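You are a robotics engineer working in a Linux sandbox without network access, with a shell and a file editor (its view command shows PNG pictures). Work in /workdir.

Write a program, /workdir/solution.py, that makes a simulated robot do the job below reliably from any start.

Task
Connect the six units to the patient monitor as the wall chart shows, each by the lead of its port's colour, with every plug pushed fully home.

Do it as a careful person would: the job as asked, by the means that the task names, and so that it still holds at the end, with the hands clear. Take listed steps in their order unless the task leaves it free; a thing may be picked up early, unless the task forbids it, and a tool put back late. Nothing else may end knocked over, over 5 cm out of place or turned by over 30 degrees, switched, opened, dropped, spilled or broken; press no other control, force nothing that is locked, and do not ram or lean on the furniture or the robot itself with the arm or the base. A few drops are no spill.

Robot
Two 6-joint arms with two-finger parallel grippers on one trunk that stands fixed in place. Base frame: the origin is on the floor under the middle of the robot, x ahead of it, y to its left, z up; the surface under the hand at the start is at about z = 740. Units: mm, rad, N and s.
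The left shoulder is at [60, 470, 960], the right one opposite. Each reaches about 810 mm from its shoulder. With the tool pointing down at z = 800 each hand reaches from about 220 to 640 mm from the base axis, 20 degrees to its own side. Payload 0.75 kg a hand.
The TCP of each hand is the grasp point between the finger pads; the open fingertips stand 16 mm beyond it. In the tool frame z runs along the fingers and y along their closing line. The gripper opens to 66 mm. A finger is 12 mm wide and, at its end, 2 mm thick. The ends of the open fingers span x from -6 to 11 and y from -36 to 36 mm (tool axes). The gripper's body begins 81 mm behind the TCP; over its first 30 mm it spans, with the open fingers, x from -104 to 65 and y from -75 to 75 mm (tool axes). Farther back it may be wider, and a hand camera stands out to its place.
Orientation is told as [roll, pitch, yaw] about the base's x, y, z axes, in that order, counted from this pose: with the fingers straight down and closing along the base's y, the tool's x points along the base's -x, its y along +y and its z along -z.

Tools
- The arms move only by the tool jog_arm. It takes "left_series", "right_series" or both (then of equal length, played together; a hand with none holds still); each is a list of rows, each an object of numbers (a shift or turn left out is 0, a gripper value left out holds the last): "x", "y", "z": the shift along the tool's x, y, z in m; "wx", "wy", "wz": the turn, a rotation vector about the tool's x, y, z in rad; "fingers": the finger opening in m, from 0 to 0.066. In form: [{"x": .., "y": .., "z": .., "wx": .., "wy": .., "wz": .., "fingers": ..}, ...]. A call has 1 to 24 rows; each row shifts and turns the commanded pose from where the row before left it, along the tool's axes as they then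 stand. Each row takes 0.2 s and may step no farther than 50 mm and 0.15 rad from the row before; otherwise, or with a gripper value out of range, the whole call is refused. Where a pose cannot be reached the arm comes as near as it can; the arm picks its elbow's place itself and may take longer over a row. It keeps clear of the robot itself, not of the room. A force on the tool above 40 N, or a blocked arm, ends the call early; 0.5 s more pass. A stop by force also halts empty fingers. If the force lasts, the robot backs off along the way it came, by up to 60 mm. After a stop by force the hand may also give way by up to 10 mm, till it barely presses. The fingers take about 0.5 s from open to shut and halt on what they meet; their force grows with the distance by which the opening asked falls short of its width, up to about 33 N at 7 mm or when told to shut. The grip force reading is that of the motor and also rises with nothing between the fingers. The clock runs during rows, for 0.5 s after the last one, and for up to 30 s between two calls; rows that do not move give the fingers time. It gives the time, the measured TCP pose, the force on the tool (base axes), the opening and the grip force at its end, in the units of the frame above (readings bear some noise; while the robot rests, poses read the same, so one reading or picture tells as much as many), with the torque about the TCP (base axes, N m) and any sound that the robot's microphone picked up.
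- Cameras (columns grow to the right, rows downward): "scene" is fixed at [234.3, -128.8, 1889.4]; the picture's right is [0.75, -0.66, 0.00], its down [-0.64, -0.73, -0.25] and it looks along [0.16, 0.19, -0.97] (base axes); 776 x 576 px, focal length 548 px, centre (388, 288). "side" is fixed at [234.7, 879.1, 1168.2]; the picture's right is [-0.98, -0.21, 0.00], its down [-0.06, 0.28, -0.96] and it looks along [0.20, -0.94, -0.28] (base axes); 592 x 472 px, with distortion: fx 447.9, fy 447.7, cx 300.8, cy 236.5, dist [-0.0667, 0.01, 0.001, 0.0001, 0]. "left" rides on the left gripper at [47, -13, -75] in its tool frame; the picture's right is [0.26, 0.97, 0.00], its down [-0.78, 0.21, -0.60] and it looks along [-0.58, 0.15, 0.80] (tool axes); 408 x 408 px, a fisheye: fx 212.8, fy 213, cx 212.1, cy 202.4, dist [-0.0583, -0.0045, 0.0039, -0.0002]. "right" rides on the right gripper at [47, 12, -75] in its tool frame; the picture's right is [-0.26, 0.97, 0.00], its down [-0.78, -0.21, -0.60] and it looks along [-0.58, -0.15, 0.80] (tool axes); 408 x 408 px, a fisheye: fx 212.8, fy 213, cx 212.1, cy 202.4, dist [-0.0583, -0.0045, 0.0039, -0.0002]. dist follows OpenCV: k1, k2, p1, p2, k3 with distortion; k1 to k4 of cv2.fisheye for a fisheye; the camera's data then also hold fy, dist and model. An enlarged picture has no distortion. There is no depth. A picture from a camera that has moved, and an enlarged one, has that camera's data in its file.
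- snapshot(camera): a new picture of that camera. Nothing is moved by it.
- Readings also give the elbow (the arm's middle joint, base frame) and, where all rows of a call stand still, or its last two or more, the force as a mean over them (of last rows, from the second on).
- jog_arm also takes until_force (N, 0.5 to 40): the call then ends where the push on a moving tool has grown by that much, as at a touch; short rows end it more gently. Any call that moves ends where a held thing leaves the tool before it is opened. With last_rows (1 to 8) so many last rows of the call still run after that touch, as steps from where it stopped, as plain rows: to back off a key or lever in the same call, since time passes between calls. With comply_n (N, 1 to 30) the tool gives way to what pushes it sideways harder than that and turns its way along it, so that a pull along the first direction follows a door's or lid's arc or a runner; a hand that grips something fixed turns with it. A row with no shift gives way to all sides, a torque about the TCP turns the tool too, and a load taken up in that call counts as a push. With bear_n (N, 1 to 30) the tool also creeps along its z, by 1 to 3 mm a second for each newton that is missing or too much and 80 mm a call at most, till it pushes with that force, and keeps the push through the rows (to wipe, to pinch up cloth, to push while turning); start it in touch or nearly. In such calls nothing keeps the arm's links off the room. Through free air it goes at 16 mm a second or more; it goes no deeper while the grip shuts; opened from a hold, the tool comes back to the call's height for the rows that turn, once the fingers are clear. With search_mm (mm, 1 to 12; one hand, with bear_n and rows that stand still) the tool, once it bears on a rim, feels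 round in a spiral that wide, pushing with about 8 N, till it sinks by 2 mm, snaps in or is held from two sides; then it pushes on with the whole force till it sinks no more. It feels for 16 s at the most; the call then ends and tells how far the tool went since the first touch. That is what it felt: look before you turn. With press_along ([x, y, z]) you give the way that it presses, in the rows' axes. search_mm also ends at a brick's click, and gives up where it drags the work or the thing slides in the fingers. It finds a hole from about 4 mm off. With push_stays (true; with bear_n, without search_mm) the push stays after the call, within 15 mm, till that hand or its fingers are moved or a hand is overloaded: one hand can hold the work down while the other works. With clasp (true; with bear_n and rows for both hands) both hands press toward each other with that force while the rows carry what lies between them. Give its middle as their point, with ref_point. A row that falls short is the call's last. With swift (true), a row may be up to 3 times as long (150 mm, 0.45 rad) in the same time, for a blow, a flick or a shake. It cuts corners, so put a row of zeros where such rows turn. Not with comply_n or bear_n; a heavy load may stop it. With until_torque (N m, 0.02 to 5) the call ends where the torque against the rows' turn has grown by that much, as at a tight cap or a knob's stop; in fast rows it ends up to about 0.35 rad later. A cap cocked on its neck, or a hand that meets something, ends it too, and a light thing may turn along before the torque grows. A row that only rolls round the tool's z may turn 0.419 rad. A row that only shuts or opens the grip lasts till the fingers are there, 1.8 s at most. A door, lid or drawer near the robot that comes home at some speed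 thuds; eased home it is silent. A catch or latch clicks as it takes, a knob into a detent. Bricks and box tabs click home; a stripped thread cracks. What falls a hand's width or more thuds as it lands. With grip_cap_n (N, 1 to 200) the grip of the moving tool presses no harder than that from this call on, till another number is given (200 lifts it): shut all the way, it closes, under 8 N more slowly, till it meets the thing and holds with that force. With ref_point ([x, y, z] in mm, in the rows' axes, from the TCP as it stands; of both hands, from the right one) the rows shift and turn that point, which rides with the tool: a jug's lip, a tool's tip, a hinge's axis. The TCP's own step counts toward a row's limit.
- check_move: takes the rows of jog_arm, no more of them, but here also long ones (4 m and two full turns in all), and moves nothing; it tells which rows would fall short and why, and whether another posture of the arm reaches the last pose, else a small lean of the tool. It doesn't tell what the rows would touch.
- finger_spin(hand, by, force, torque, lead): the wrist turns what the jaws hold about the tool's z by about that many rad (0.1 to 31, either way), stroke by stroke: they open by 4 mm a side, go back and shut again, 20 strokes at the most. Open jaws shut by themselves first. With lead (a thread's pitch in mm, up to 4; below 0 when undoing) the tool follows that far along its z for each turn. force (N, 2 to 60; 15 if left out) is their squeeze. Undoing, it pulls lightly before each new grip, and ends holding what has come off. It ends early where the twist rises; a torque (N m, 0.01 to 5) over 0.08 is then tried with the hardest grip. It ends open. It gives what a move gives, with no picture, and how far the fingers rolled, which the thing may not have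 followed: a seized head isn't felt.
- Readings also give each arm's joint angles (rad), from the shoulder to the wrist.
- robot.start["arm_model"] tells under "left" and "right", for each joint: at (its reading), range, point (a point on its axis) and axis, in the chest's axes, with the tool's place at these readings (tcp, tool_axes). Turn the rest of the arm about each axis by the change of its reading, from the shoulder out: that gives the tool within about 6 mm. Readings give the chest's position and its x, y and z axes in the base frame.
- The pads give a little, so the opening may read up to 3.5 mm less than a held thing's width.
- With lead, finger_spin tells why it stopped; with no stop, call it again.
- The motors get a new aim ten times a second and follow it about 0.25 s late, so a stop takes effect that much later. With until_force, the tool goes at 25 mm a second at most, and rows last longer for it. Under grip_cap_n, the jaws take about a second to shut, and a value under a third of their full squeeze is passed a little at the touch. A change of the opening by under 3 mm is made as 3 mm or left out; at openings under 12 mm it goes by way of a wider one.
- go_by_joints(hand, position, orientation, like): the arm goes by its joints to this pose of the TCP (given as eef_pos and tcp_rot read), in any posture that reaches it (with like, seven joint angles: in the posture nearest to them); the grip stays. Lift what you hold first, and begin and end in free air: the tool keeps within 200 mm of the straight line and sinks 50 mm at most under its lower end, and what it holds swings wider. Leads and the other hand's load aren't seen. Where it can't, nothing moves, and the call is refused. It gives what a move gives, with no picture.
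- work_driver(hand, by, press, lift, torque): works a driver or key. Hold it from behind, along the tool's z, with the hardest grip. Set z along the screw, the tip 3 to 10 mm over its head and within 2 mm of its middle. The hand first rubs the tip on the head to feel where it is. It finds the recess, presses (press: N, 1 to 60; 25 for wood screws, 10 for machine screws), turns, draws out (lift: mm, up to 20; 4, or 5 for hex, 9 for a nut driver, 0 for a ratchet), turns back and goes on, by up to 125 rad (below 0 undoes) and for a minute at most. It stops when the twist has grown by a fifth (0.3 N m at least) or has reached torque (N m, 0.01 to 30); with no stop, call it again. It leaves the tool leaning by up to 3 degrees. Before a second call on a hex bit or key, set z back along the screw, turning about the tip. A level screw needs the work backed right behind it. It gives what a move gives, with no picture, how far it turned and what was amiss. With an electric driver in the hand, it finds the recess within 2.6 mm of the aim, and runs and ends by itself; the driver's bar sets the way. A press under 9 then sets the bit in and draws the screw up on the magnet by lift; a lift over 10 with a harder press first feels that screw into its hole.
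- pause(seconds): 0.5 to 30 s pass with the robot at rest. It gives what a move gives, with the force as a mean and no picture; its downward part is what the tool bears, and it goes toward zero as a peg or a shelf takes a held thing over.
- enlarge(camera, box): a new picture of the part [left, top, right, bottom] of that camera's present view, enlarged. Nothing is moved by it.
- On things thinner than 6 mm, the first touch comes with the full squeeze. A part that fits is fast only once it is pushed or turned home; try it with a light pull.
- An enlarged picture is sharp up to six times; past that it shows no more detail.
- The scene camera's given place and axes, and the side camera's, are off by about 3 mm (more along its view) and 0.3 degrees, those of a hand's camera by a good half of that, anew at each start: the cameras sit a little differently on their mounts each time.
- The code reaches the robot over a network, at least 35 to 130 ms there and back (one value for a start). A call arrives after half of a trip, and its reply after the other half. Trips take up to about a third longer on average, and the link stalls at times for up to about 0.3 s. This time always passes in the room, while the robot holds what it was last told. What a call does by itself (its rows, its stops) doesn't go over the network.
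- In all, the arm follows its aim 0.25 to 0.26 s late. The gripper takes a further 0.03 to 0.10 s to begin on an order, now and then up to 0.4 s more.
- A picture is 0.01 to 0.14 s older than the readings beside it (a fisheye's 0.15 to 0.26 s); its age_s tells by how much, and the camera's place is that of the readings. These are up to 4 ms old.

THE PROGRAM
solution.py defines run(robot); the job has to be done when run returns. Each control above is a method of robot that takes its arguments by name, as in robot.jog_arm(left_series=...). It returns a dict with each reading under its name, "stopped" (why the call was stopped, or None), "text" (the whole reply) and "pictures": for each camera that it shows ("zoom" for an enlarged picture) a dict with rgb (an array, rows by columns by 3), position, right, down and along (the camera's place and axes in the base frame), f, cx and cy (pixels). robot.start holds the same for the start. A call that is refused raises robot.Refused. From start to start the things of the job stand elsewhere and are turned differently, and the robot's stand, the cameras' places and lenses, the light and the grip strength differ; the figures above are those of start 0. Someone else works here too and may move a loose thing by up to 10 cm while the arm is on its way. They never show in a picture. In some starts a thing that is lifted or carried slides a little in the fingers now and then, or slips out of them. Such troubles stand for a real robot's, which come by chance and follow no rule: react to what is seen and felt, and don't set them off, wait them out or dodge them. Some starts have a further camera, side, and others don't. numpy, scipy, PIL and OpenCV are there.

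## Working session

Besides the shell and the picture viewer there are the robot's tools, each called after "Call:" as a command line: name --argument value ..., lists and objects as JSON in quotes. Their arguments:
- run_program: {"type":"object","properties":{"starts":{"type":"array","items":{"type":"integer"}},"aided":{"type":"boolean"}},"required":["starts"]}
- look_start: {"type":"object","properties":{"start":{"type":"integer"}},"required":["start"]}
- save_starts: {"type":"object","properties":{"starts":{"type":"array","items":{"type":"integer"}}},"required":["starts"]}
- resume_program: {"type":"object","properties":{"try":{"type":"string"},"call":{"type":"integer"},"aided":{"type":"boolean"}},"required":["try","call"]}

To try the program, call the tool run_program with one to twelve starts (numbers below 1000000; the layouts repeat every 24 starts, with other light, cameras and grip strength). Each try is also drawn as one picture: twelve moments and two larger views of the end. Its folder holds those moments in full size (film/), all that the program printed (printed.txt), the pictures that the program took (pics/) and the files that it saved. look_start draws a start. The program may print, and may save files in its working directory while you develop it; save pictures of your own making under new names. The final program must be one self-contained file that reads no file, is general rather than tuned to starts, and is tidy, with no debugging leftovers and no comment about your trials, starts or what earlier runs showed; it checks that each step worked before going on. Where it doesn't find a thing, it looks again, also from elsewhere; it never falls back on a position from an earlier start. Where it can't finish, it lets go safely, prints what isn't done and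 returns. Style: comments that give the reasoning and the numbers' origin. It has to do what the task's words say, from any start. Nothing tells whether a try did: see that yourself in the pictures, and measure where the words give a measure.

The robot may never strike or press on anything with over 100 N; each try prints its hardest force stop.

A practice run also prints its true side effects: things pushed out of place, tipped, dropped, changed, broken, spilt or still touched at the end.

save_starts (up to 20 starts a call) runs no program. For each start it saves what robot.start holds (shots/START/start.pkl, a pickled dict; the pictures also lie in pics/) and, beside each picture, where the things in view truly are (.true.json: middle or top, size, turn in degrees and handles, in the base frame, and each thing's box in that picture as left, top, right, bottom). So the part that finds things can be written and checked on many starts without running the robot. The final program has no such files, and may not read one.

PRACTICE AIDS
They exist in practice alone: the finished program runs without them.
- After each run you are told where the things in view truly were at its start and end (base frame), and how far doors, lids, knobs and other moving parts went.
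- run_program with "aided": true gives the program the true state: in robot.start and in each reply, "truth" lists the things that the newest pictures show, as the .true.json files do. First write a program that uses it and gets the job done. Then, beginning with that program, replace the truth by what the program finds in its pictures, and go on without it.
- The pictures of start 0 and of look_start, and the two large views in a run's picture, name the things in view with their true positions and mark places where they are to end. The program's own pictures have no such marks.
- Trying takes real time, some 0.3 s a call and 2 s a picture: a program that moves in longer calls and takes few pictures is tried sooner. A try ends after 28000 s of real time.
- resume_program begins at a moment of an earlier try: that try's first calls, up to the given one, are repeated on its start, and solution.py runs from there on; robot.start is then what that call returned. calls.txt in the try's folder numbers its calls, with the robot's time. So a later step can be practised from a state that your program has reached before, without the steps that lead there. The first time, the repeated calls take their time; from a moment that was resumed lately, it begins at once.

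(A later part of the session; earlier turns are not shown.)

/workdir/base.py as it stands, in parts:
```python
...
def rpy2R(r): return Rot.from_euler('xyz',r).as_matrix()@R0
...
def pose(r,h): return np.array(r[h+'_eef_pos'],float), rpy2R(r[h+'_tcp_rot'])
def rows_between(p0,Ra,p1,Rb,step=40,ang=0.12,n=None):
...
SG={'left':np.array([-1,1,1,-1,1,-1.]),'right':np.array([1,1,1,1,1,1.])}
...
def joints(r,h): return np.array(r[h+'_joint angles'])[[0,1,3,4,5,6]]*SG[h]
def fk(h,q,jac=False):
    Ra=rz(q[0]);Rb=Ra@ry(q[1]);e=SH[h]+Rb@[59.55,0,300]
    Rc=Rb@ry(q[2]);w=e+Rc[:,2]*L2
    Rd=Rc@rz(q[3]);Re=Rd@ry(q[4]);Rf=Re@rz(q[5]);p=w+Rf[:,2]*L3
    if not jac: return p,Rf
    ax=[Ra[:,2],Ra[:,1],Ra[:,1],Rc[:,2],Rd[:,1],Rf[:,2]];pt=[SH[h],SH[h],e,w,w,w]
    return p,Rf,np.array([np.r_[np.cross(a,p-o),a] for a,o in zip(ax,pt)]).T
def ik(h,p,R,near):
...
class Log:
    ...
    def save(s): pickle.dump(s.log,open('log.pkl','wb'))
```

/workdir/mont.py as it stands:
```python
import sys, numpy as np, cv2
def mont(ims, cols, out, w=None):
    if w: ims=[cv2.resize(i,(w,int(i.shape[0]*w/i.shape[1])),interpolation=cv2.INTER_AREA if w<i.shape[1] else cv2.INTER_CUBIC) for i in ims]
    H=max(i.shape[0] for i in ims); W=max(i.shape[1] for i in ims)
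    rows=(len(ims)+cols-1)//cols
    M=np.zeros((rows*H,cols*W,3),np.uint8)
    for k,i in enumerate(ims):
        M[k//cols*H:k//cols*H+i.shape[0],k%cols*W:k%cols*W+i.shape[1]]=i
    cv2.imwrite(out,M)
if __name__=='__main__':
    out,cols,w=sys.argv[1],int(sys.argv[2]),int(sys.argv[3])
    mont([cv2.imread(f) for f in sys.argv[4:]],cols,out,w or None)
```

```bash
cd /workdir; python3 - <<'E'
from base import *
np.set_printoptions(precision=1,suppress=True,linewidth=200)
rec=pickle.load(open('runs/005_start0/rec.pkl','rb'))
q0=rec[2][1];print(np.round(q0,2).tolist())
E=[];T=[]
for i,(h,q,r) in enumerate(rec):
    qm=joints(r,h);p,R,J=fk(h,qm,True)
    tau=J.T@np.r_[r[h+'_ft_force'],np.array(r[h+'_ft_torque'])*1000]/1000
    if i<51 or i>=99 and i<115 or i>=51 and i<99 and i%2: print(i,(q-q0)*1000 if i<99 else '',np.round((q-qm)*1000).astype(int),tau.round(2).tolist())
    if h=='left':E.append(q-qm);T.append(tau)
E=np.array(E);T=np.array(T)
for j in range(6):
    c=np.polyfit(E[:,j],T[:,j],1);print(j,c.round(3).tolist(),np.std(T[:,j]-np.polyval(c,E[:,j])).round(3),E[:,j].min().round(4),E[:,j].max().round(4))
E
```

```text
[-1.04, 0.51, 1.75, 1.09, 0.76, -1.83]
0 [ 1119.9  -893.2    71.2 -1092.1   946.6  1909.2] [ 17  -5   0 -17   0  13] [-0.09, 0.14, -2.0, 0.01, -1.08, 0.01]
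1 [ 159.  -499.8   92.4 -638.6  245.4  755.8] [ -4 -19  12  11 -11  -5] [-0.67, 0.47, -2.4, 0.13, -1.65, -0.03]
2 [0. 0. 0. 0. 0. 0.] [  0   5 -10   6  -4   0] [0.92, -1.01, 1.4, -0.34, 1.36, -0.06]
3 [30.  0.  0.  0.  0.  0.] [  2   5 -10  -1  -1   3] [0.87, 0.03, 1.64, -0.33, 0.79, -0.01]
4 [25.  0.  0.  0.  0.  0.] [-3  5 -8  3 -6 -2] [0.77, -0.26, 1.89, -0.44, 1.27, -0.04]
5 [20.  0.  0.  0.  0.  0.] [-1  5 -7  3 -6 -2] [0.96, 0.19, 2.23, -0.45, 1.05, 0.03]
6 [15.  0.  0.  0.  0.  0.] [-6  5 -7  6 -2 -4] [0.72, -0.2, 1.4, -0.23, 1.06, 0.0]
7 [10.  0.  0.  0.  0.  0.] [-4  5 -5 10 -2 -6] [1.5, -0.27, 2.16, -0.39, 1.32, 0.01]
8 [5. 0. 0. 0. 0. 0.] [-4  3 -3 10 -2 -6] [1.25, -0.55, 1.78, -0.4, 1.26, -0.06]
9 [0. 0. 0. 0. 0. 0.] [-2  3 -1  5 -4 -4] [0.77, -0.2, 1.44, -0.21, 0.86, 0.04]
10 [-5.  0.  0.  0.  0.  0.] [-4  1 -1  5 -4 -4] [0.93, -0.75, 0.77, -0.18, 0.83, -0.06]
11 [-10.   0.   0.   0.   0.   0.] [-2  1 -1  3 -4 -4] [0.7, -0.55, 1.18, -0.31, 0.88, -0.05]
12 [-15.   0.   0.   0.   0.   0.] [-1  1 -1  5 -8 -4] [0.95, -0.2, 1.89, -0.32, 0.99, 0.06]
13 [-20.   0.   0.   0.   0.   0.] [-5  1 -1  6 -4 -4] [0.93, 0.03, 2.12, -0.37, 1.29, 0.06]
14 [-25.   0.   0.   0.   0.   0.] [-3  1  0 10 -4 -6] [0.73, -0.83, 0.73, -0.18, 0.63, -0.05]
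15 [-30.   0.   0.   0.   0.   0.] [-1  1  0 10 -4 -6] [1.39, -0.1, 1.53, -0.28, 0.92, -0.02]
16 [-20.   0.   0.   0.   0.   0.] [ 2  1  0  8 -4 -6] [0.03, -0.5, 0.42, -0.19, 0.54, -0.07]
17 [-10.   0.   0.   0.   0.   0.] [ 0  1 -1  8 -4 -7] [0.52, -0.51, 1.21, -0.36, 0.9, -0.07]
18 [0. 0. 0. 0. 0. 0.] [ 3  3 -1  8 -4 -7] [0.39, -0.81, 0.85, -0.26, 0.68, -0.07]
19 [ 0. 30.  0.  0.  0.  0.] [ 3  3 -1  3 -4 -4] [1.05, -0.55, 1.71, -0.29, 1.17, 0.02]
20 [ 0. 25.  0.  0.  0.  0.] [ 3 -2  0  1  1 -2] [0.01, -0.19, -0.5, 0.04, -0.0, -0.05]
21 [ 0. 20.  0.  0.  0.  0.] [ 1 -7  0  5  1 -9] [0.1, 0.78, 1.24, -0.27, 0.31, 0.04]
22 [ 0. 15.  0.  0.  0.  0.] [  1 -12   0   8  -1  -4] [0.09, 0.87, 0.6, -0.25, -0.17, -0.04]
23 [ 0. 10.  0.  0.  0.  0.] [  1 -17   0  10  -4  -9] [-0.15, 2.29, 1.92, -0.55, -0.1, 0.03]
24 [0. 5. 0. 0. 0. 0.] [  1 -22   0   6  -4  -6] [-0.6, 2.44, 0.31, -0.25, -0.86, -0.01]
25 [0. 0. 0. 0. 0. 0.] [  1 -23   0   8  -4  -7] [-0.64, 2.18, 0.45, -0.21, -0.77, 0.04]
26 [ 0. -5.  0.  0.  0.  0.] [  1 -21   0   5  -4  -9] [-0.7, 1.72, -0.4, -0.1, -0.92, -0.05]
27 [  0. -10.   0.   0.   0.   0.] [  1 -19   0   1  -4  -4] [-0.82, 1.87, -1.05, 0.08, -1.19, -0.04]
28 [  0. -15.   0.   0.   0.   0.] [  1 -21   0   3  -4  -9] [-1.21, 2.17, 0.4, -0.29, -0.91, -0.0]
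29 [  0. -20.   0.   0.   0.   0.] [  0 -19   0   5   1  -9] [-0.63, 1.66, -0.81, 0.17, -0.99, 0.06]
30 [  0. -25.   0.   0.   0.   0.] [  0 -22   0   1  -4   0] [-0.56, 2.08, -0.2, -0.03, -1.1, 0.04]
31 [  0. -30.   0.   0.   0.   0.] [  0 -25   0   6  -6  -6] [-0.17, 2.46, 1.01, -0.3, -0.59, 0.05]
32 [  0. -20.   0.   0.   0.   0.] [  0 -15   0   5  -6  -4] [-0.1, 1.46, 0.57, -0.21, -0.23, -0.01]
33 [  0. -10.   0.   0.   0.   0.] [ 0 -5  0  3 -4  1] [-0.1, 0.52, 0.78, -0.21, 0.27, 0.01]
34 [0. 0. 0. 0. 0. 0.] [ 0  3  0  5 -4 -4] [0.58, -0.76, 0.94, -0.1, 0.68, 0.04]
35 [ 0.  0. 30.  0.  0.  0.] [ 0  3  8 -1 -4  3] [-0.32, -1.55, -1.33, 0.28, -0.06, -0.06]
36 [ 0.  0. 25.  0.  0.  0.] [ 0  3  3  1 -4  0] [0.49, -0.29, 1.16, -0.11, 0.72, 0.11]
37 [ 0.  0. 20.  0.  0.  0.] [ 0  3 -1  5 -6 -6] [1.01, -0.3, 1.65, -0.39, 1.02, -0.03]
38 [ 0.  0. 15.  0.  0.  0.] [ 0  3 -2  3 -4 -6] [0.68, -0.21, 1.72, -0.38, 1.19, -0.0]
39 [ 0.  0. 10.  0.  0.  0.] [ 0  3 -2  6 -4 -7] [1.13, 0.55, 2.48, -0.47, 1.22, 0.05]
40 [0. 0. 5. 0. 0. 0.] [ 0  3 -5  3 -4 -7] [1.22, 0.51, 2.44, -0.63, 1.05, -0.05]
41 [0. 0. 0. 0. 0. 0.] [-2  3 -7  3 -2 -7] [0.71, 0.4, 2.05, -0.39, 1.14, 0.06]
42 [ 0.  0. -5.  0.  0.  0.] [ -2   3   1   6  -2 -11] [-0.19, -0.76, 0.22, -0.13, 0.36, -0.03]
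43 [  0.   0. -10.   0.   0.   0.] [ -2   3  -1   6  -2 -16] [1.11, 0.87, 2.69, -0.58, 1.07, 0.01]
44 [  0.   0. -15.   0.   0.   0.] [ -2   3  -6   6  -1 -16] [0.11, 0.36, 1.39, -0.39, 0.72, -0.02]
45 [  0.   0. -20.   0.   0.   0.] [-2  3 -2  8 -2 -6] [1.05, -0.32, 1.69, -0.4, 0.99, -0.03]
46 [  0.   0. -25.   0.   0.   0.] [-2  3 -2  8 -4 -6] [0.85, -0.09, 1.9, -0.4, 0.95, 0.01]
47 [  0.   0. -30.   0.   0.   0.] [-2  3  0  8 -8 -9] [1.12, 0.06, 2.26, -0.58, 1.16, -0.06]
48 [  0.   0. -20.   0.   0.   0.] [-2  3  8  3 -6 -9] [-0.08, -0.76, -1.1, 0.4, -0.11, 0.05]
49 [  0.   0. -10.   0.   0.   0.] [ -2   3  13   6  -4 -11] [0.13, -1.12, -1.15, 0.44, -0.08, 0.05]
50 [0. 0. 0. 0. 0. 0.] [-2  3 11  3 -6 -9] [-0.53, -1.54, -1.32, 0.3, -0.1, -0.02]
51 [ 0.  0.  0. 30.  0.  0.] [-2  3 11  7 -4 -7] [0.08, -1.16, -0.82, 0.24, 0.15, -0.03]
53 [ 0.  0.  0. 20.  0.  0.] [-2  3  7 -3 -4 -4] [0.11, -1.36, -1.06, 0.29, -0.02, -0.02]
55 [ 0.  0.  0. 10.  0.  0.] [-2  3  7  2 -2 -4] [-0.09, -0.9, -1.1, 0.3, -0.25, -0.02]
57 [0. 0. 0. 0. 0. 0.] [-2  3  7  1 -2 -4] [-0.35, -1.0, -1.01, 0.26, -0.31, 0.01]
59 [  0.   0.   0. -10.   0.   0.] [-2  3  7 -2 -4 -2] [-0.23, -0.7, -0.92, 0.31, -0.06, 0.04]
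61 [  0.   0.   0. -20.   0.   0.] [-2  3  0 -5 -1 -2] [-0.19, -0.36, -0.94, 0.3, -0.23, 0.03]
63 [  0.   0.   0. -30.   0.   0.] [-2  3  0  1 -1 -6] [0.44, 0.22, 0.7, -0.16, 0.2, -0.01]
65 [  0.   0.   0. -10.   0.   0.] [ -2   3   0  14  -8 -11] [0.36, 0.01, 0.91, -0.2, 0.65, -0.01]
67 [ 0.  0.  0.  0. 30.  0.] [-2  3  0  1 -2 -4] [0.05, -0.3, -0.21, 0.15, -0.1, 0.07]
69 [ 0.  0.  0.  0. 20.  0.] [-2  3  0  3 -5 -4] [0.17, -0.38, -0.13, 0.13, 0.3, 0.03]
71 [ 0.  0.  0.  0. 10.  0.] [-2  3  0  3 -8 -4] [0.23, -0.39, -0.48, 0.2, 0.16, 0.01]
73 [0. 0. 0. 0. 0. 0.] [ -2   3   0   3 -11  -4] [0.47, -0.08, 1.39, -0.26, 0.82, 0.03]
75 [  0.   0.   0.   0. -10.   0.] [-2  3  0  6 -9 -6] [0.76, -0.34, 1.18, -0.1, 1.01, 0.06]
77 [  0.   0.   0.   0. -20.   0.] [ -2   3   0   8 -14  -7] [1.22, -0.2, 2.03, -0.35, 1.38, 0.01]
79 [  0.   0.   0.   0. -30.   0.] [-2  1  0 -1 -8  5] [-0.09, -0.7, 0.24, -0.05, 0.49, -0.01]
81 [  0.   0.   0.   0. -10.   0.] [-2  1  0 -1 -4  1] [0.3, -0.94, -0.15, 0.07, 0.22, -0.01]
83 [ 0.  0.  0.  0.  0. 30.] [-2  3  0  1 -2  0] [0.05, -0.1, 1.21, -0.43, 0.44, -0.08]
85 [ 0.  0.  0.  0.  0. 20.] [ -2   1   0   1  -4 -10] [0.9, -0.49, 1.02, -0.24, 0.73, -0.06]
87 [ 0.  0.  0.  0.  0. 10.] [ -2   3   0   8  -4 -20] [0.49, 0.17, 1.89, -0.45, 0.77, 0.02]
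89 [0. 0. 0. 0. 0. 0.] [ -2   1   0   6  -4 -14] [0.72, -0.33, 0.49, -0.18, 0.5, -0.08]
91 [  0.   0.   0.   0.   0. -10.] [-2  1  0 -1 -6  0] [0.96, -0.55, 0.59, -0.05, 0.56, -0.01]
93 [  0.   0.   0.   0.   0. -20.] [ -2   1   0   1  -6 -10] [0.92, -0.26, 0.91, 0.01, 0.91, 0.07]
95 [  0.   0.   0.   0.   0. -30.] [-2  1  0 -1 -4 -2] [0.17, -1.19, 0.13, -0.11, 0.51, -0.08]
97 [  0.   0.   0.   0.   0. -10.] [-2  1  0 10 -4 -9] [0.85, -0.51, 1.25, -0.16, 0.95, 0.03]
99  [  7 -24   9  11 -14  -7] [-0.51, 1.14, -1.67, 0.26, -0.53, -0.03]
100  [  7 -24   9  11 -14  -7] [-0.85, 1.56, -1.57, 0.22, -0.74, -0.05]
101  [ 8 -8  5 15  1 -7] [-0.53, 0.91, -1.47, 0.31, -0.62, 0.05]
102  [ 8 -8  5 15  1 -7] [-0.68, 1.24, -1.1, 0.27, -0.76, 0.07]
103  [  81  -46   34  555  -73 -454] [-1.13, 0.56, -1.51, 0.31, 0.32, 0.2]
104  [  81  -46   34  555  -73 -454] [-1.02, 0.82, -1.48, 0.26, 0.3, 0.16]
105  [  -38   -56   180  3165 -1418 -3168] [1.33, -0.75, 2.0, -0.37, 1.54, -0.07]
106  [  -38   -56   180  3165 -1418 -3168] [0.74, 0.19, 2.53, -0.59, 1.44, -0.05]
107  [    3   -57   127  3209 -1029 -3140] [-0.91, 1.24, -1.7, 0.29, -0.84, -0.05]
108  [    3   -57   127  3209 -1029 -3140] [-1.09, 1.61, -1.41, 0.23, -0.95, -0.04]
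109  [  -43   -60   180  3147 -1921 -3153] [1.43, -0.11, 2.07, -0.35, 1.45, 0.04]
110  [  -43   -60   180  3147 -1921 -3153] [1.22, 0.15, 2.49, -0.52, 1.6, 0.05]
111  [  -27   -75   155  3149 -1940 -3125] [-1.48, 1.04, -2.21, 0.32, -1.87, -0.04]
112  [  -27   -75   155  3149 -1940 -3125] [-1.47, 1.38, -1.99, 0.24, -1.88, -0.04]
113  [   21   -56   100  3158  -920 -3071] [-0.91, 1.16, -1.81, 0.28, -0.75, -0.06]
114  [   21   -56   100  3158  -920 -3071] [-1.06, 0.97, -1.83, 0.25, -0.78, -0.09]
0 [-16.115, 0.244] 0.638 -0.0475 0.0827
1 [-20.623, -0.204] 0.773 -0.0749 0.0052
2 [-0.049, 0.354] 1.388 -0.0103 0.2126
3 [0.029, -0.097] 0.287 -0.0049 3.3134
4 [0.006, 0.292] 0.805 -2.2213 0.0012
5 [0.003, 0.003] 0.05 -3.1778 0.0049
```

```bash
cd /workdir; python3 - <<'E'
from base import *
np.set_printoptions(precision=2,suppress=True,linewidth=200)
rec=pickle.load(open('runs/005_start0/rec.pkl','rb'))
for i in range(99,139,2):
    h,q,r=rec[i]; p,R=fk(h,q);p1,R1=pose(r,h)
    print(i,q,joints(r,h),p1-p,Rot.from_matrix(R.T@R1).as_rotvec(),r['stopped'],r['time'])
log=pickle.load(open('runs/005_start0/log.pkl','rb'))
seen=set()
for i,(n,k,r) in enumerate(log):
    for key in r:
        if key not in seen: seen.add(key); print(i,key,str(r[key])[:200] if i>0 else '')
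print(log[104][2]['text'])
E
```

```text
99 [-0.92  0.48  1.99  1.59  0.43 -2.06] [-0.93  0.5   1.98  1.58  0.44 -2.06] [-0.79 -0.32 -8.08] [-0.02  0.01  0.01] None 129.8
101 [-0.47  0.1   2.41  1.7   0.42 -2.17] [-0.48  0.11  2.4   1.68  0.42 -2.16] [-1.13 -2.82 -2.63] [ 0.    0.01 -0.  ] None 134.2
103 [-0.23 -0.05  2.53  3.52  0.13 -3.47] [-0.31 -0.01  2.49  2.97  0.2  -3.02] [ 15.45 -18.98   5.03] [-0.02 -0.07 -0.04] None 141.1
105 [-1.03  0.58  1.56  4.13 -0.68 -4.67] [-0.99  0.63  1.38  0.96  0.74 -1.5 ] [ 40.78 -11.63  29.23] [-0.02 -0.06 -0.09] None 146.9
107 [-0.77  0.33  2.17  4.7  -0.49 -5.26] [-0.78  0.39  2.04  1.49  0.54 -2.12] [ 28.68 -17.44  11.32] [-0.03 -0.05 -0.09] None 151.2
109 [-1.15  0.52  1.67  4.13 -0.93 -5.  ] [-1.11  0.58  1.49  0.98  0.99 -1.84] [ 38.52 -17.28  26.05] [-0.01 -0.05 -0.1 ] None 155.6
111 [-0.98  0.37  1.83  4.13 -0.94 -5.02] [-0.95  0.45  1.67  0.98  1.   -1.89] [ 30.92 -15.26  12.02] [-0.02 -0.03 -0.1 ] None 159.1
113 [-0.7   0.15  2.3   4.68 -0.43 -5.16] [-0.72  0.21  2.2   1.53  0.49 -2.09] [ 23.61 -17.47  10.92] [-0.02 -0.06 -0.09] None 163.1
115 [-0.69  0.08  2.49  4.99 -0.41 -5.45] [-0.73  0.14  2.38  1.79  0.48 -2.35] [ 25.04 -20.15   8.27] [-0.03 -0.06 -0.09] None 166.5
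117 [-0.43 -0.07  2.5   4.88 -0.25 -5.14] [-0.5  -0.01  2.44  1.8   0.33 -2.19] [ 16.49 -19.01   5.38] [-0.01 -0.06 -0.09] None 170.0
119 [-0.95  0.37  1.98  4.39 -0.6  -5.  ] [-0.93  0.41  1.84  1.22  0.65 -1.87] [ 33.79 -13.99  22.16] [-0.02 -0.06 -0.1 ] None 174.2
121 [-0.53  0.15  2.52  5.18 -0.47 -5.68] [-0.58  0.21  2.44  1.95  0.52 -2.58] [ 19.29 -21.3    4.63] [-0.01 -0.04 -0.1 ] None 178.8
123 [-0.53 -0.08  2.57  5.08 -0.28 -5.36] [-0.59 -0.01  2.5   1.93  0.38 -2.36] [ 20.12 -18.48   6.33] [-0.03 -0.06 -0.1 ] None 182.3
125 [-1.01  0.61  1.62  4.24 -0.61 -4.79] [-0.98  0.66  1.44  1.06  0.67 -1.61] [ 42.25 -12.57  29.51] [-0.03 -0.07 -0.09] None 187.3
127 [-0.46  0.15  2.52  5.85 -0.33 -6.01] [-0.53  0.21  2.44  2.54  0.4  -2.83] [ 21.08 -21.94   5.95] [-0.02 -0.06 -0.09] None 194.1
129 [-1.06  0.58  1.77  4.29 -0.77 -5.12] [-1.02  0.63  1.6   1.12  0.83 -1.95] [ 40.98 -16.75  24.34] [-0.01 -0.06 -0.1 ] None 200.8
131 [-0.84  0.3   2.27  4.53 -0.7  -5.43] [-0.84  0.35  2.14  1.32  0.75 -2.29] [ 25.59 -22.94  10.34] [-0.01 -0.03 -0.1 ] None 204.9
133 [-1.12  0.64  1.47  4.05 -1.07 -5.  ] [-1.08  0.71  1.26  0.9   1.15 -1.83] [ 40.94 -14.73  26.87] [-0.01 -0.04 -0.11] None 209.7
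135 [-0.37  0.03  2.56  5.46 -0.31 -5.72] [-0.45  0.09  2.5   2.21  0.39 -2.62] [ 16.17 -21.2    4.01] [-0.02 -0.05 -0.1 ] None 216.0
137 [-0.3  -0.08  2.5   4.97 -0.2  -5.17] [-0.37 -0.03  2.48  1.91  0.29 -2.26] [  8.59 -15.49  -0.42] [-0.02 -0.04 -0.1 ] None 220.0
0 stopped 
0 text 
0 time 
0 left_eef_pos 
0 left_tcp_rot 
0 left_ft_force 
0 left_ft_torque 
0 left_grip_width 
0 left_gripper_force 
0 left_joint angles 
0 left_elbow 
0 right_eef_pos 
0 right_tcp_rot 
0 right_ft_force 
0 right_ft_torque 
0 right_grip_width 
0 right_gripper_force 
0 right_joint angles 
0 right_elbow 
0 chest position 
0 chest axes 
0 pictures 
0 arm_model 
1 left_mean force [-1.4, 1.8, -1.51]
1 right_mean force [5.85, 0.21, 3.91]
1 right joints allow a turn about the tool's z of [2.967, -2.967]
2 left joints allow a turn about the tool's z of [4.014, -1.92]
104 left hand out of reach, approached as far as the arm can row 18 (row 18: joint 6 at its end (1 is at the shoulder); short by 4.0 mm and 0.017 rad)
time: 140.2
left_eef_pos: [433.5, 357.0, 890.3]
left_tcp_rot: [-0.021, -0.852, -0.238]
left_ft_force: [6.8, -5.1, -4.6]
left_ft_torque: [0.13, -0.08, -0.1]
left_grip_width: 65.9
left_gripper_force: 0.1
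left_joint angles: [0.312, -0.005, 0.0, 2.494, -2.965, 0.201, 3.018]
left_elbow: [115.0, 451.8, 1260.1]
left hand out of reach, approached as far as the arm can: row 18 (row 18: joint 6 at its end (1 is at the shoulder); short by 4.0 mm and 0.017 rad)
right_eef_pos: [300.6, -450.9, 1098.6]
right_tcp_rot: [0.016, 0.007, -0.001]
right_ft_force: [6.1, 0.1, 4.2]
right_ft_torque: [0.04, 0.16, -0.05]
right_grip_width: 65.9
right_gripper_force: 0.0
right_joint angles: [0.066, -0.377, 0.0, 1.824, 0.017, 1.702, 0.07]
right_elbow: [5.1, -474.1, 1261.0]
left joints allow a turn about the tool's z of: [6.109, 0.0]
chest position: [-0.1, 0.0, 960.0]
chest axes: [[1.0, 0.0, 0.0], [0.0, 1.0, 0.0], [0.0, 0.0, 1.0]]
```

```bash
cd /workdir
cat >> base.py <<'E'
LO=np.array([-3.05,-1.81,.04,-3.05,-1.83,-3.05]);HI=np.array([3.05,1.22,3.10,3.05,2.19,3.05])
def iks(h,p,R):
    s=ik(h,p,R,np.zeros(6))
    if s is None: return []
    t=s+[0,0,0,np.pi,0,np.pi];t[4]*=-1;t=(t+np.pi)%(2*np.pi)-np.pi
    return [q for q in(s,t) if (q>LO+.1).all() and (q<HI-.1).all()]
class Arm:
    def __init__(s,robot,h):
        s.robot=robot;s.h=h;s.r=robot.start;s.q=ik(h,*pose(s.r,h),joints(s.r,h))
    def path(s,qs,hold=1,fingers=None,**k):
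        p,R=fk(s.h,s.q);rows=[]
        for q in qs:
            p1,R1=fk(s.h,q);rows+=rows_between(p,R,p1,R1,n=1);p,R=p1,R1
        rows+=[{} for _ in range(hold)]
        if fingers is not None: rows[0]['fingers']=fingers/1000
        for i in range(0,len(rows),24):
            s.r=s.robot.jog_arm(**{s.h+'_series':rows[i:i+24]},**k)
            if s.r['stopped'] or 'reach' in s.r['text']: print('!!',s.r['stopped'],[l for l in s.r['text'].split('\n') if 'reach' in l])
        if len(qs): s.q=qs[-1]
        return s.r
    def goq(s,q,step=35,**k):
        q0=s.q;n=int(np.ceil(max(np.linalg.norm(fk(s.h,q)[0]-fk(s.h,q0)[0])/step,np.abs(q-q0).max()/0.1,1)))
        while True:
            qs=[q0+(q-q0)*(i+1)/n for i in range(n)];P=[fk(s.h,x) for x in [q0]+qs]
            if all(np.linalg.norm(a[0]-b[0])<48 and Rot.from_matrix(a[1].T@b[1]).magnitude()<.145 for a,b in zip(P,P[1:])): break
            n+=1
        return s.path(qs,**k)
    def go(s,p,R,**k):
        if np.shape(R)==(3,): R=rpy2R(R)
        c=iks(s.h,np.array(p,float),R)
        if not c: print('no ik',p);return None
        return s.goq(min(c,key=lambda q:np.abs(q-s.q).sum()),**k)
    def line(s,p,R=None,step=20,**k):
        p0,Ra=fk(s.h,s.q);p=np.array(p,float)
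        if R is None: R=Ra
        if np.shape(R)==(3,): R=rpy2R(R)
        rv=Rot.from_matrix(Ra.T@R).as_rotvec();n=int(np.ceil(max(np.linalg.norm(p-p0)/step,np.linalg.norm(rv)/.1,1)))
        qs=[];q=s.q
        for i in range(1,n+1):
            q=ik(s.h,p0+(p-p0)*i/n,Ra@Rot.from_rotvec(rv*i/n).as_matrix(),q);qs.append(q)
            assert (q>LO).all() and (q<HI).all(),q
        return s.path(qs,**k)
def project(c,P):
    X=(np.asarray(P,float)-c['position'])@np.c_[c['right'],c['down'],c['along']]
    x,y,z=X[...,0],X[...,1],X[...,2];m=c.get('model')
    if m=='fisheye':
        r=np.hypot(x,y)+1e-9;t=np.arctan2(r,z);k=c['dist'];t2=t*t
        s=t*(1+t2*(k[0]+t2*(k[1]+t2*(k[2]+t2*k[3]))))/r;u,v=x*s,y*s
    else:
        u,v=x/z,y/z
        if m=='radial':
            k=c['dist'];r2=u*u+v*v;s=1+r2*(k[0]+r2*(k[1]+r2*k[4]))
            u,v=u*s+2*k[2]*u*v+k[3]*(r2+2*u*u),v*s+k[2]*(r2+2*v*v)+2*k[3]*u*v
    return np.stack([c['f']*u+c['cx'],c.get('fy',c['f'])*v+c['cy']],-1)
E
cat base.py > solution.py; cat >> solution.py <<'E'
def run(robot):
    robot=Log(robot)
    try: main(robot)
    finally: robot.save()
def main(robot):
    L=Arm(robot,'left');Rr=Arm(robot,'right')
    L.go([250,560,1100],[0,0,0]);Rr.go([250,-560,1100],[0,0,0])
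    for cam in('scene','side'):
        c=robot.snapshot(camera=cam)['pictures'][cam]
        for y in (430,300,160,0,-160,-300):
            u,v=project(c,[600,y,800]);d=np.linalg.norm(c['position']-[600,y,800]);w=max(c['f']*130/d,c['rgb'].shape[1]/12)
            try: robot.enlarge(camera=cam,box=[int(u-w),int(v-w*.75),int(u+w),int(v+w*.75)])
            except robot.Refused as e: print(e)
    for A,ys in((L,(430,330,230,100,30)),(Rr,(-330,-250,-150,-40))):
        A.go([350,ys[0],1000],[0,-.785,0])
        for y in ys:
            A.go([450,y,815],[0,-.785,0],hold=3)
            print(A.q.round(2),joints(A.r,A.h))
            robot.snapshot(camera=A.h)
            robot.enlarge(camera=A.h,box=[110,100,290,280])
        A.go([350,ys[0],1000],[0,-.785,0])
E
```

```text
(no output)
```

Call:
run_program --starts '[0,17]'

```text
start 0: the program ran to its end; ended at 48 s after 47 calls; force stops 3, the hardest at 64 N; side effects: none; picture: runs/006_start0/film.png
truly, at the start (base frame, mm): red lead middle [367.0, 210.0, 743.0]; red plug middle [372.0, 341.0, 747.0], turned -7.0 degrees; red plug middle [417.0, 335.0, 747.0], turned -7.0 degrees; blue lead middle [457.0, 209.0, 744.0]; blue plug middle [462.0, 339.0, 747.0], turned -21.0 degrees; blue plug middle [505.0, 323.0, 747.0], turned -21.0 degrees; yellow lead middle [385.0, 20.0, 743.0]; yellow plug middle [348.0, 116.0, 747.0], turned 8.0 degrees; yellow plug middle [394.0, 123.0, 747.0], turned 8.0 degrees; orange lead middle [486.0, 119.0, 743.0]; orange plug middle [439.0, 27.0, 747.0], turned 166.0 degrees; orange plug middle [483.0, 16.0, 747.0], turned 166.0 degrees; green lead middle [263.0, -135.0, 743.0]; green plug middle [282.0, -263.0, 747.0], turned -161.0 degrees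; green plug middle [325.0, -248.0, 747.0], turned -161.0 degrees; black lead middle [415.0, -226.0, 743.0]
truly, at the end (base frame, mm): red lead middle [367.0, 210.0, 743.0]; red plug middle [372.0, 341.0, 747.0], turned -7.0 degrees; red plug middle [417.0, 335.0, 747.0], turned -7.0 degrees; blue lead middle [457.0, 209.0, 744.0]; blue plug middle [462.0, 339.0, 747.0], turned -21.0 degrees; blue plug middle [505.0, 323.0, 747.0], turned -21.0 degrees; yellow lead middle [385.0, 20.0, 743.0]; yellow plug middle [348.0, 116.0, 747.0], turned 8.0 degrees; yellow plug middle [394.0, 123.0, 747.0], turned 8.0 degrees; orange lead middle [486.0, 119.0, 743.0]; orange plug middle [439.0, 27.0, 747.0], turned 166.0 degrees; orange plug middle [483.0, 16.0, 747.0], turned 166.0 degrees; green lead middle [263.0, -135.0, 743.0]; green plug middle [282.0, -263.0, 747.0], turned -161.0 degrees; green plug middle [325.0, -248.0, 747.0], turned -161.0 degrees; black lead middle [415.0, -226.0, 743.0]
[-0.16  0.27  2.48 -0.29 -0.4   0.16] [-0.173  0.258  2.492 -0.298 -0.396  0.15 ]
[-0.51  0.33  2.36 -0.97 -0.43  0.54] [-0.511  0.318  2.367 -0.956 -0.429  0.525]
[-0.77  0.44  2.12 -1.5  -0.51  0.89] [-0.766  0.426  2.128 -1.508 -0.506  0.895]
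[-0.98  0.65  1.68 -1.96 -0.69  1.25] [-0.976  0.637  1.7   -1.955 -0.684  1.243]
[-1.06  0.8   1.36 -2.13 -0.82  1.42] [-1.054  0.801  1.37  -2.133 -0.815  1.419]
!! stopped in row 15 (right hand): the force on the tool passed its limit at 64 N (the readings are from after the stop); the commanded pose is now the measured one []
[ 0.51  0.33  2.36 -2.17  0.43  2.6 ] [ 0.543  0.251  2.36  -2.112  0.463  2.499]
[ 0.72  0.41  2.18 -1.74  0.49  2.32] [ 0.742  0.339  2.197 -1.717  0.552  2.271]
!! stopped in row 3 (right hand): the force on the tool passed its limit at 42 N (the readings are from after the stop); the commanded pose is now the measured one []
[ 0.91  0.56  1.87 -1.33  0.61  2.02] [ 0.731  0.384  2.121 -1.587  0.616  2.149]
!! stopped in row 3 (right hand): the force on the tool passed its limit at 45 N (the readings are from after the stop); the commanded pose is now the measured one []
[ 1.05  0.78  1.41 -1.03  0.79  1.75] [ 0.744  0.421  2.065 -1.485  0.656  2.084]

start 17: the program ran to its end; ended at 45 s after 47 calls; force stops 0; side effects: none; picture: runs/006_start17/film.png
truly, at the start (base frame, mm): red lead middle [413.0, 241.0, 743.0]; red plug middle [456.0, 377.0, 747.0], turned -27.0 degrees; red plug middle [497.0, 356.0, 747.0], turned -27.0 degrees; blue lead middle [465.0, 26.0, 746.0]; blue plug middle [473.0, 149.0, 747.0], turned -10.0 degrees; blue plug middle [519.0, 142.0, 747.0], turned -10.0 degrees; yellow lead middle [328.0, -243.0, 743.0]; yellow plug middle [274.0, -155.0, 747.0], turned 19.0 degrees; yellow plug middle [318.0, -140.0, 747.0], turned 19.0 degrees; orange lead middle [460.0, 19.0, 743.0]; orange plug middle [413.0, -73.0, 747.0], turned 166.0 degrees; orange plug middle [457.0, -84.0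, 747.0], turned 166.0 degrees; green lead middle [438.0, -519.0, 790.0]; green plug middle [352.0, -582.0, 747.0], turned 144.0 degrees; green plug middle [390.0, -609.0, 747.0], turned 144.0 degrees; black lead middle [392.0, -303.0, 743.0]
truly, at the end (base frame, mm): red lead middle [413.0, 241.0, 743.0]; red plug middle [456.0, 377.0, 747.0], turned -27.0 degrees; red plug middle [497.0, 356.0, 747.0], turned -27.0 degrees; blue lead middle [465.0, 26.0, 746.0]; blue plug middle [473.0, 149.0, 747.0], turned -10.0 degrees; blue plug middle [519.0, 142.0, 747.0], turned -10.0 degrees; yellow lead middle [328.0, -243.0, 743.0]; yellow plug middle [274.0, -155.0, 747.0], turned 19.0 degrees; yellow plug middle [318.0, -140.0, 747.0], turned 19.0 degrees; orange lead middle [460.0, 19.0, 743.0]; orange plug middle [413.0, -73.0, 747.0], turned 166.0 degrees; orange plug middle [457.0, -84.0, 747.0], turned 166.0 degrees; green lead middle [438.0, -519.0, 790.0]; green plug middle [352.0, -582.0, 747.0], turned 144.0 degrees; green plug middle [390.0, -609.0, 747.0], turned 144.0 degrees; black lead middle [392.0, -303.0, 743.0]
[-0.16  0.27  2.48 -0.29 -0.4   0.16] [-0.157  0.257  2.482 -0.284 -0.38   0.159]
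[-0.51  0.33  2.36 -0.97 -0.43  0.54] [-0.508  0.325  2.356 -0.981 -0.429  0.559]
[-0.77  0.44  2.12 -1.5  -0.51  0.89] [-0.763  0.433  2.126 -1.508 -0.513  0.909]
[-0.98  0.65  1.68 -1.96 -0.69  1.25] [-0.977  0.653  1.691 -1.955 -0.688  1.244]
[-1.06  0.8   1.36 -2.13 -0.82  1.42] [-1.054  0.808  1.377 -2.122 -0.815  1.412]
[ 0.51  0.33  2.36 -2.17  0.43  2.6 ] [ 0.517  0.318  2.36  -2.155  0.435  2.585]
[ 0.72  0.41  2.18 -1.74  0.49  2.32] [ 0.721  0.408  2.18  -1.731  0.496  2.309]
[ 0.91  0.56  1.87 -1.33  0.61  2.02] [ 0.904  0.557  1.871 -1.333  0.607  2.012]
[ 1.05  0.78  1.41 -1.03  0.79  1.75] [ 1.042  0.782  1.412 -1.026  0.794  1.735]
```

```bash
cd /workdir; python3 - <<'E'
from base import *
from mont import mont
log=pickle.load(open('runs/006_start0/log.pkl','rb'))
for i,(n,k,r) in enumerate(log):
    if r['stopped']: print(i,r['right_eef_pos'],r['right_tcp_rot'],r['right_ft_force'],r['right_ft_torque'],r['right_elbow'],r.get('sound'))
ims=[r['pictures']['right']['rgb'][::-1,::-1,::-1] for n,k,r in log[1:] if 'right' in r['pictures']]
ims+=[r['pictures']['zoom']['rgb'][::-1,::-1,::-1] for n,k,r in log[1:] if k.get('camera')=='left' and 'zoom' in r['pictures']][:4]
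mont(ims,4,'v/a.png',480)
ims=[r['pictures']['zoom']['rgb'][:,:,::-1] for n,k,r in log[1:] if k.get('camera')=='scene' and 'zoom' in r['pictures']]
mont(ims,3,'v/b.png',640)
E
```

```text
35 [454.0, -321.2, 846.1] [-0.033, -0.855, 0.057] [-2.3, -0.5, 4.6] [-0.18, 0.08, 0.0] [172.8, -402.1, 1236.0] None
41 [468.4, -259.6, 844.8] [-0.107, -0.859, 0.005] [-4.3, -4.7, 5.8] [0.2, -0.08, 0.2] [185.1, -357.9, 1216.0] None
44 [472.2, -255.9, 840.3] [-0.131, -0.845, -0.025] [5.2, 3.8, -3.1] [-0.1, -0.05, -0.16] [190.0, -350.0, 1210.0] None
```

View /workdir/v/a.png

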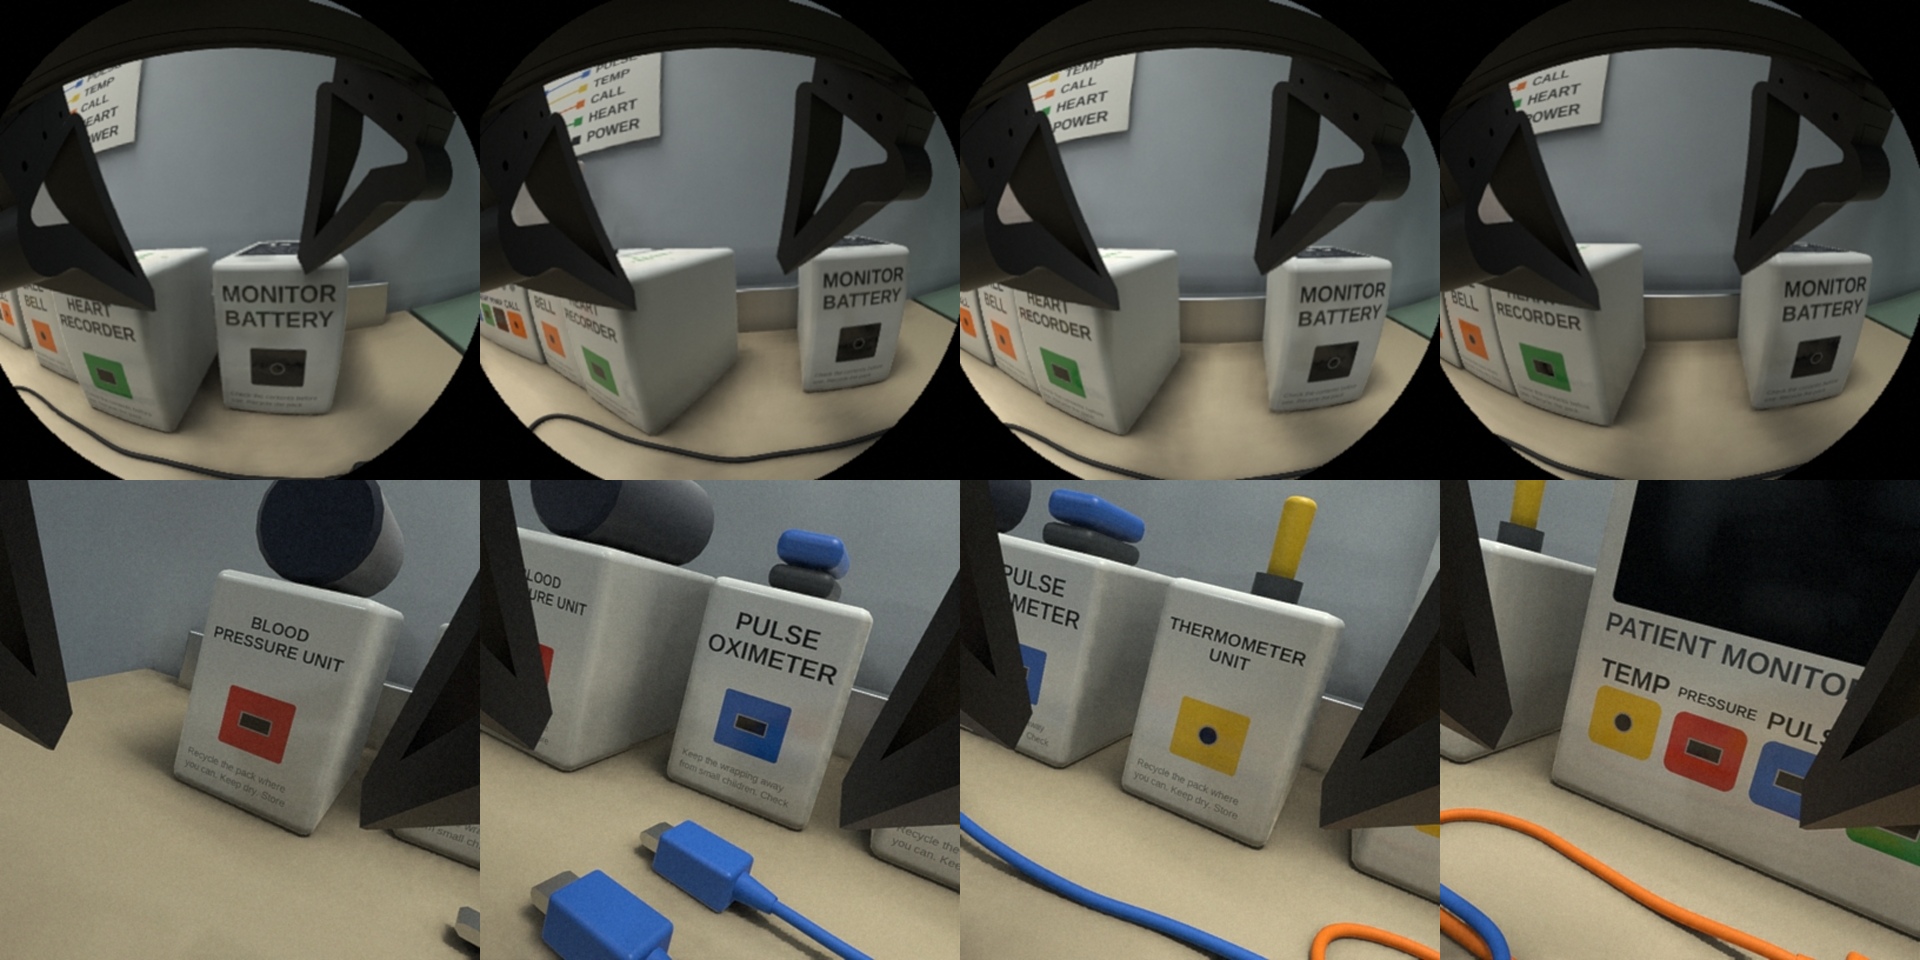

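View /workdir/v/b.png

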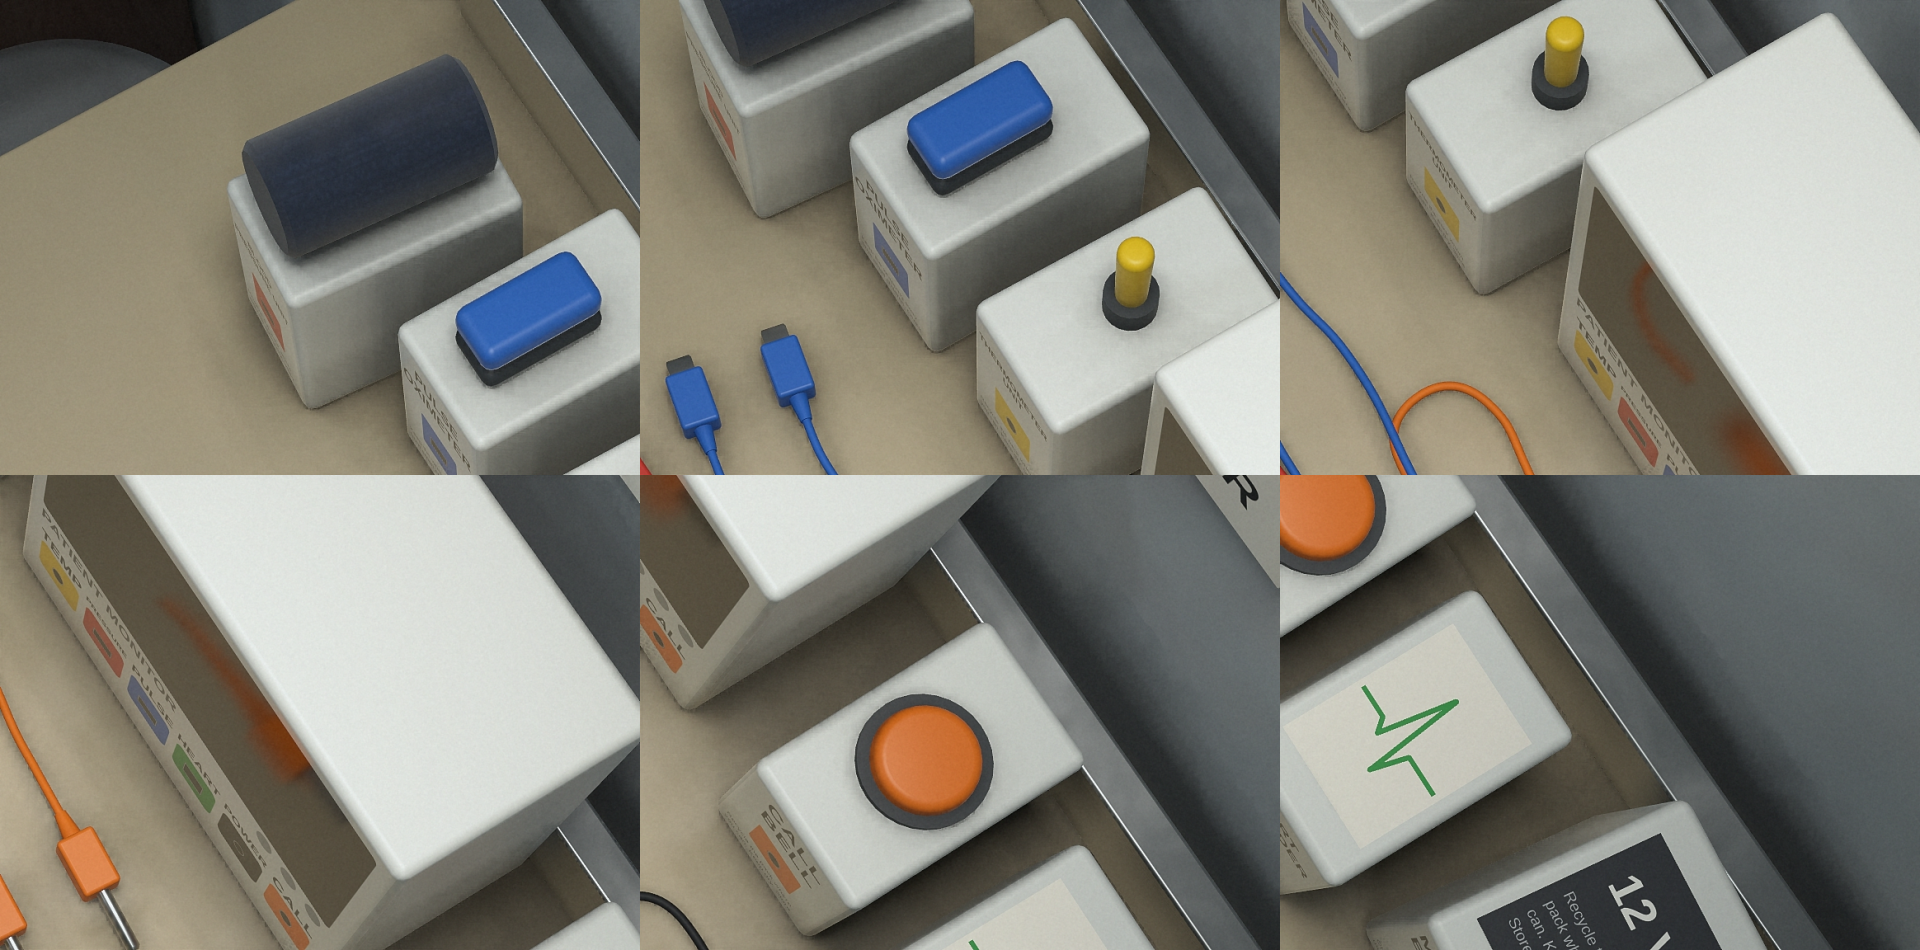

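```bash
cd /workdir; ls runs/006_start0/film; python3 - <<'E'
import cv2,glob
from mont import mont
f=sorted(glob.glob('runs/006_start0/film/*.png'))
ims=[cv2.imread(x) for x in f];print(ims[0].shape)
mont([ims[i][270:490,420:680] for i in (1,6,8,9,10,11)],3,'v/a.png',520)
E
```

```text
00_0s.png
01_8s.png
02_8s.png
03_8s.png
04_13s.png
05_19s.png
06_24s.png
07_31s.png
08_39s.png
09_39s.png
10_44s.png
11_48s.png
(400, 640, 3)
```

View /workdir/v/a.png

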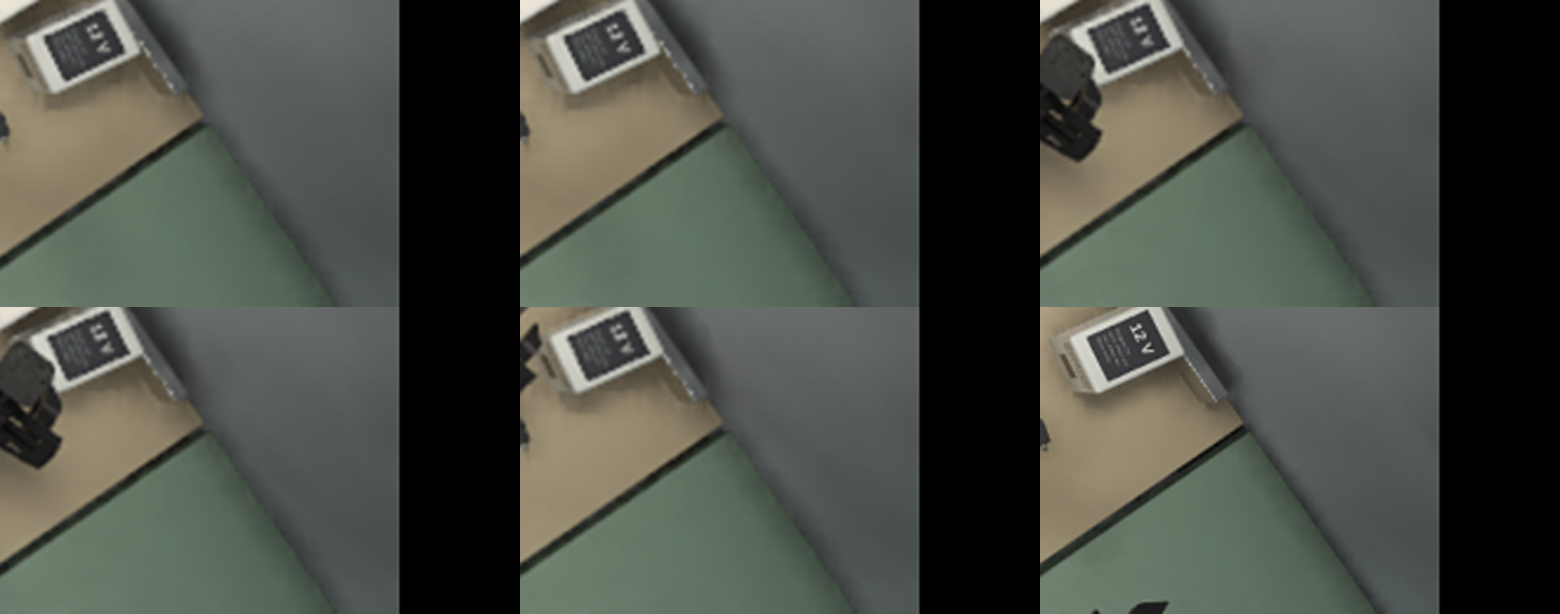

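```bash
cd /workdir; python3 - <<'E'
import cv2,glob
from mont import mont
f=sorted(glob.glob('runs/006_start0/film/*.png'))
ims=[cv2.imread(x) for x in f]
mont([ims[i][180:340,320:500] for i in (1,8,10,11)],4,'v/a.png',400)
E
```

```text
(no output)
```

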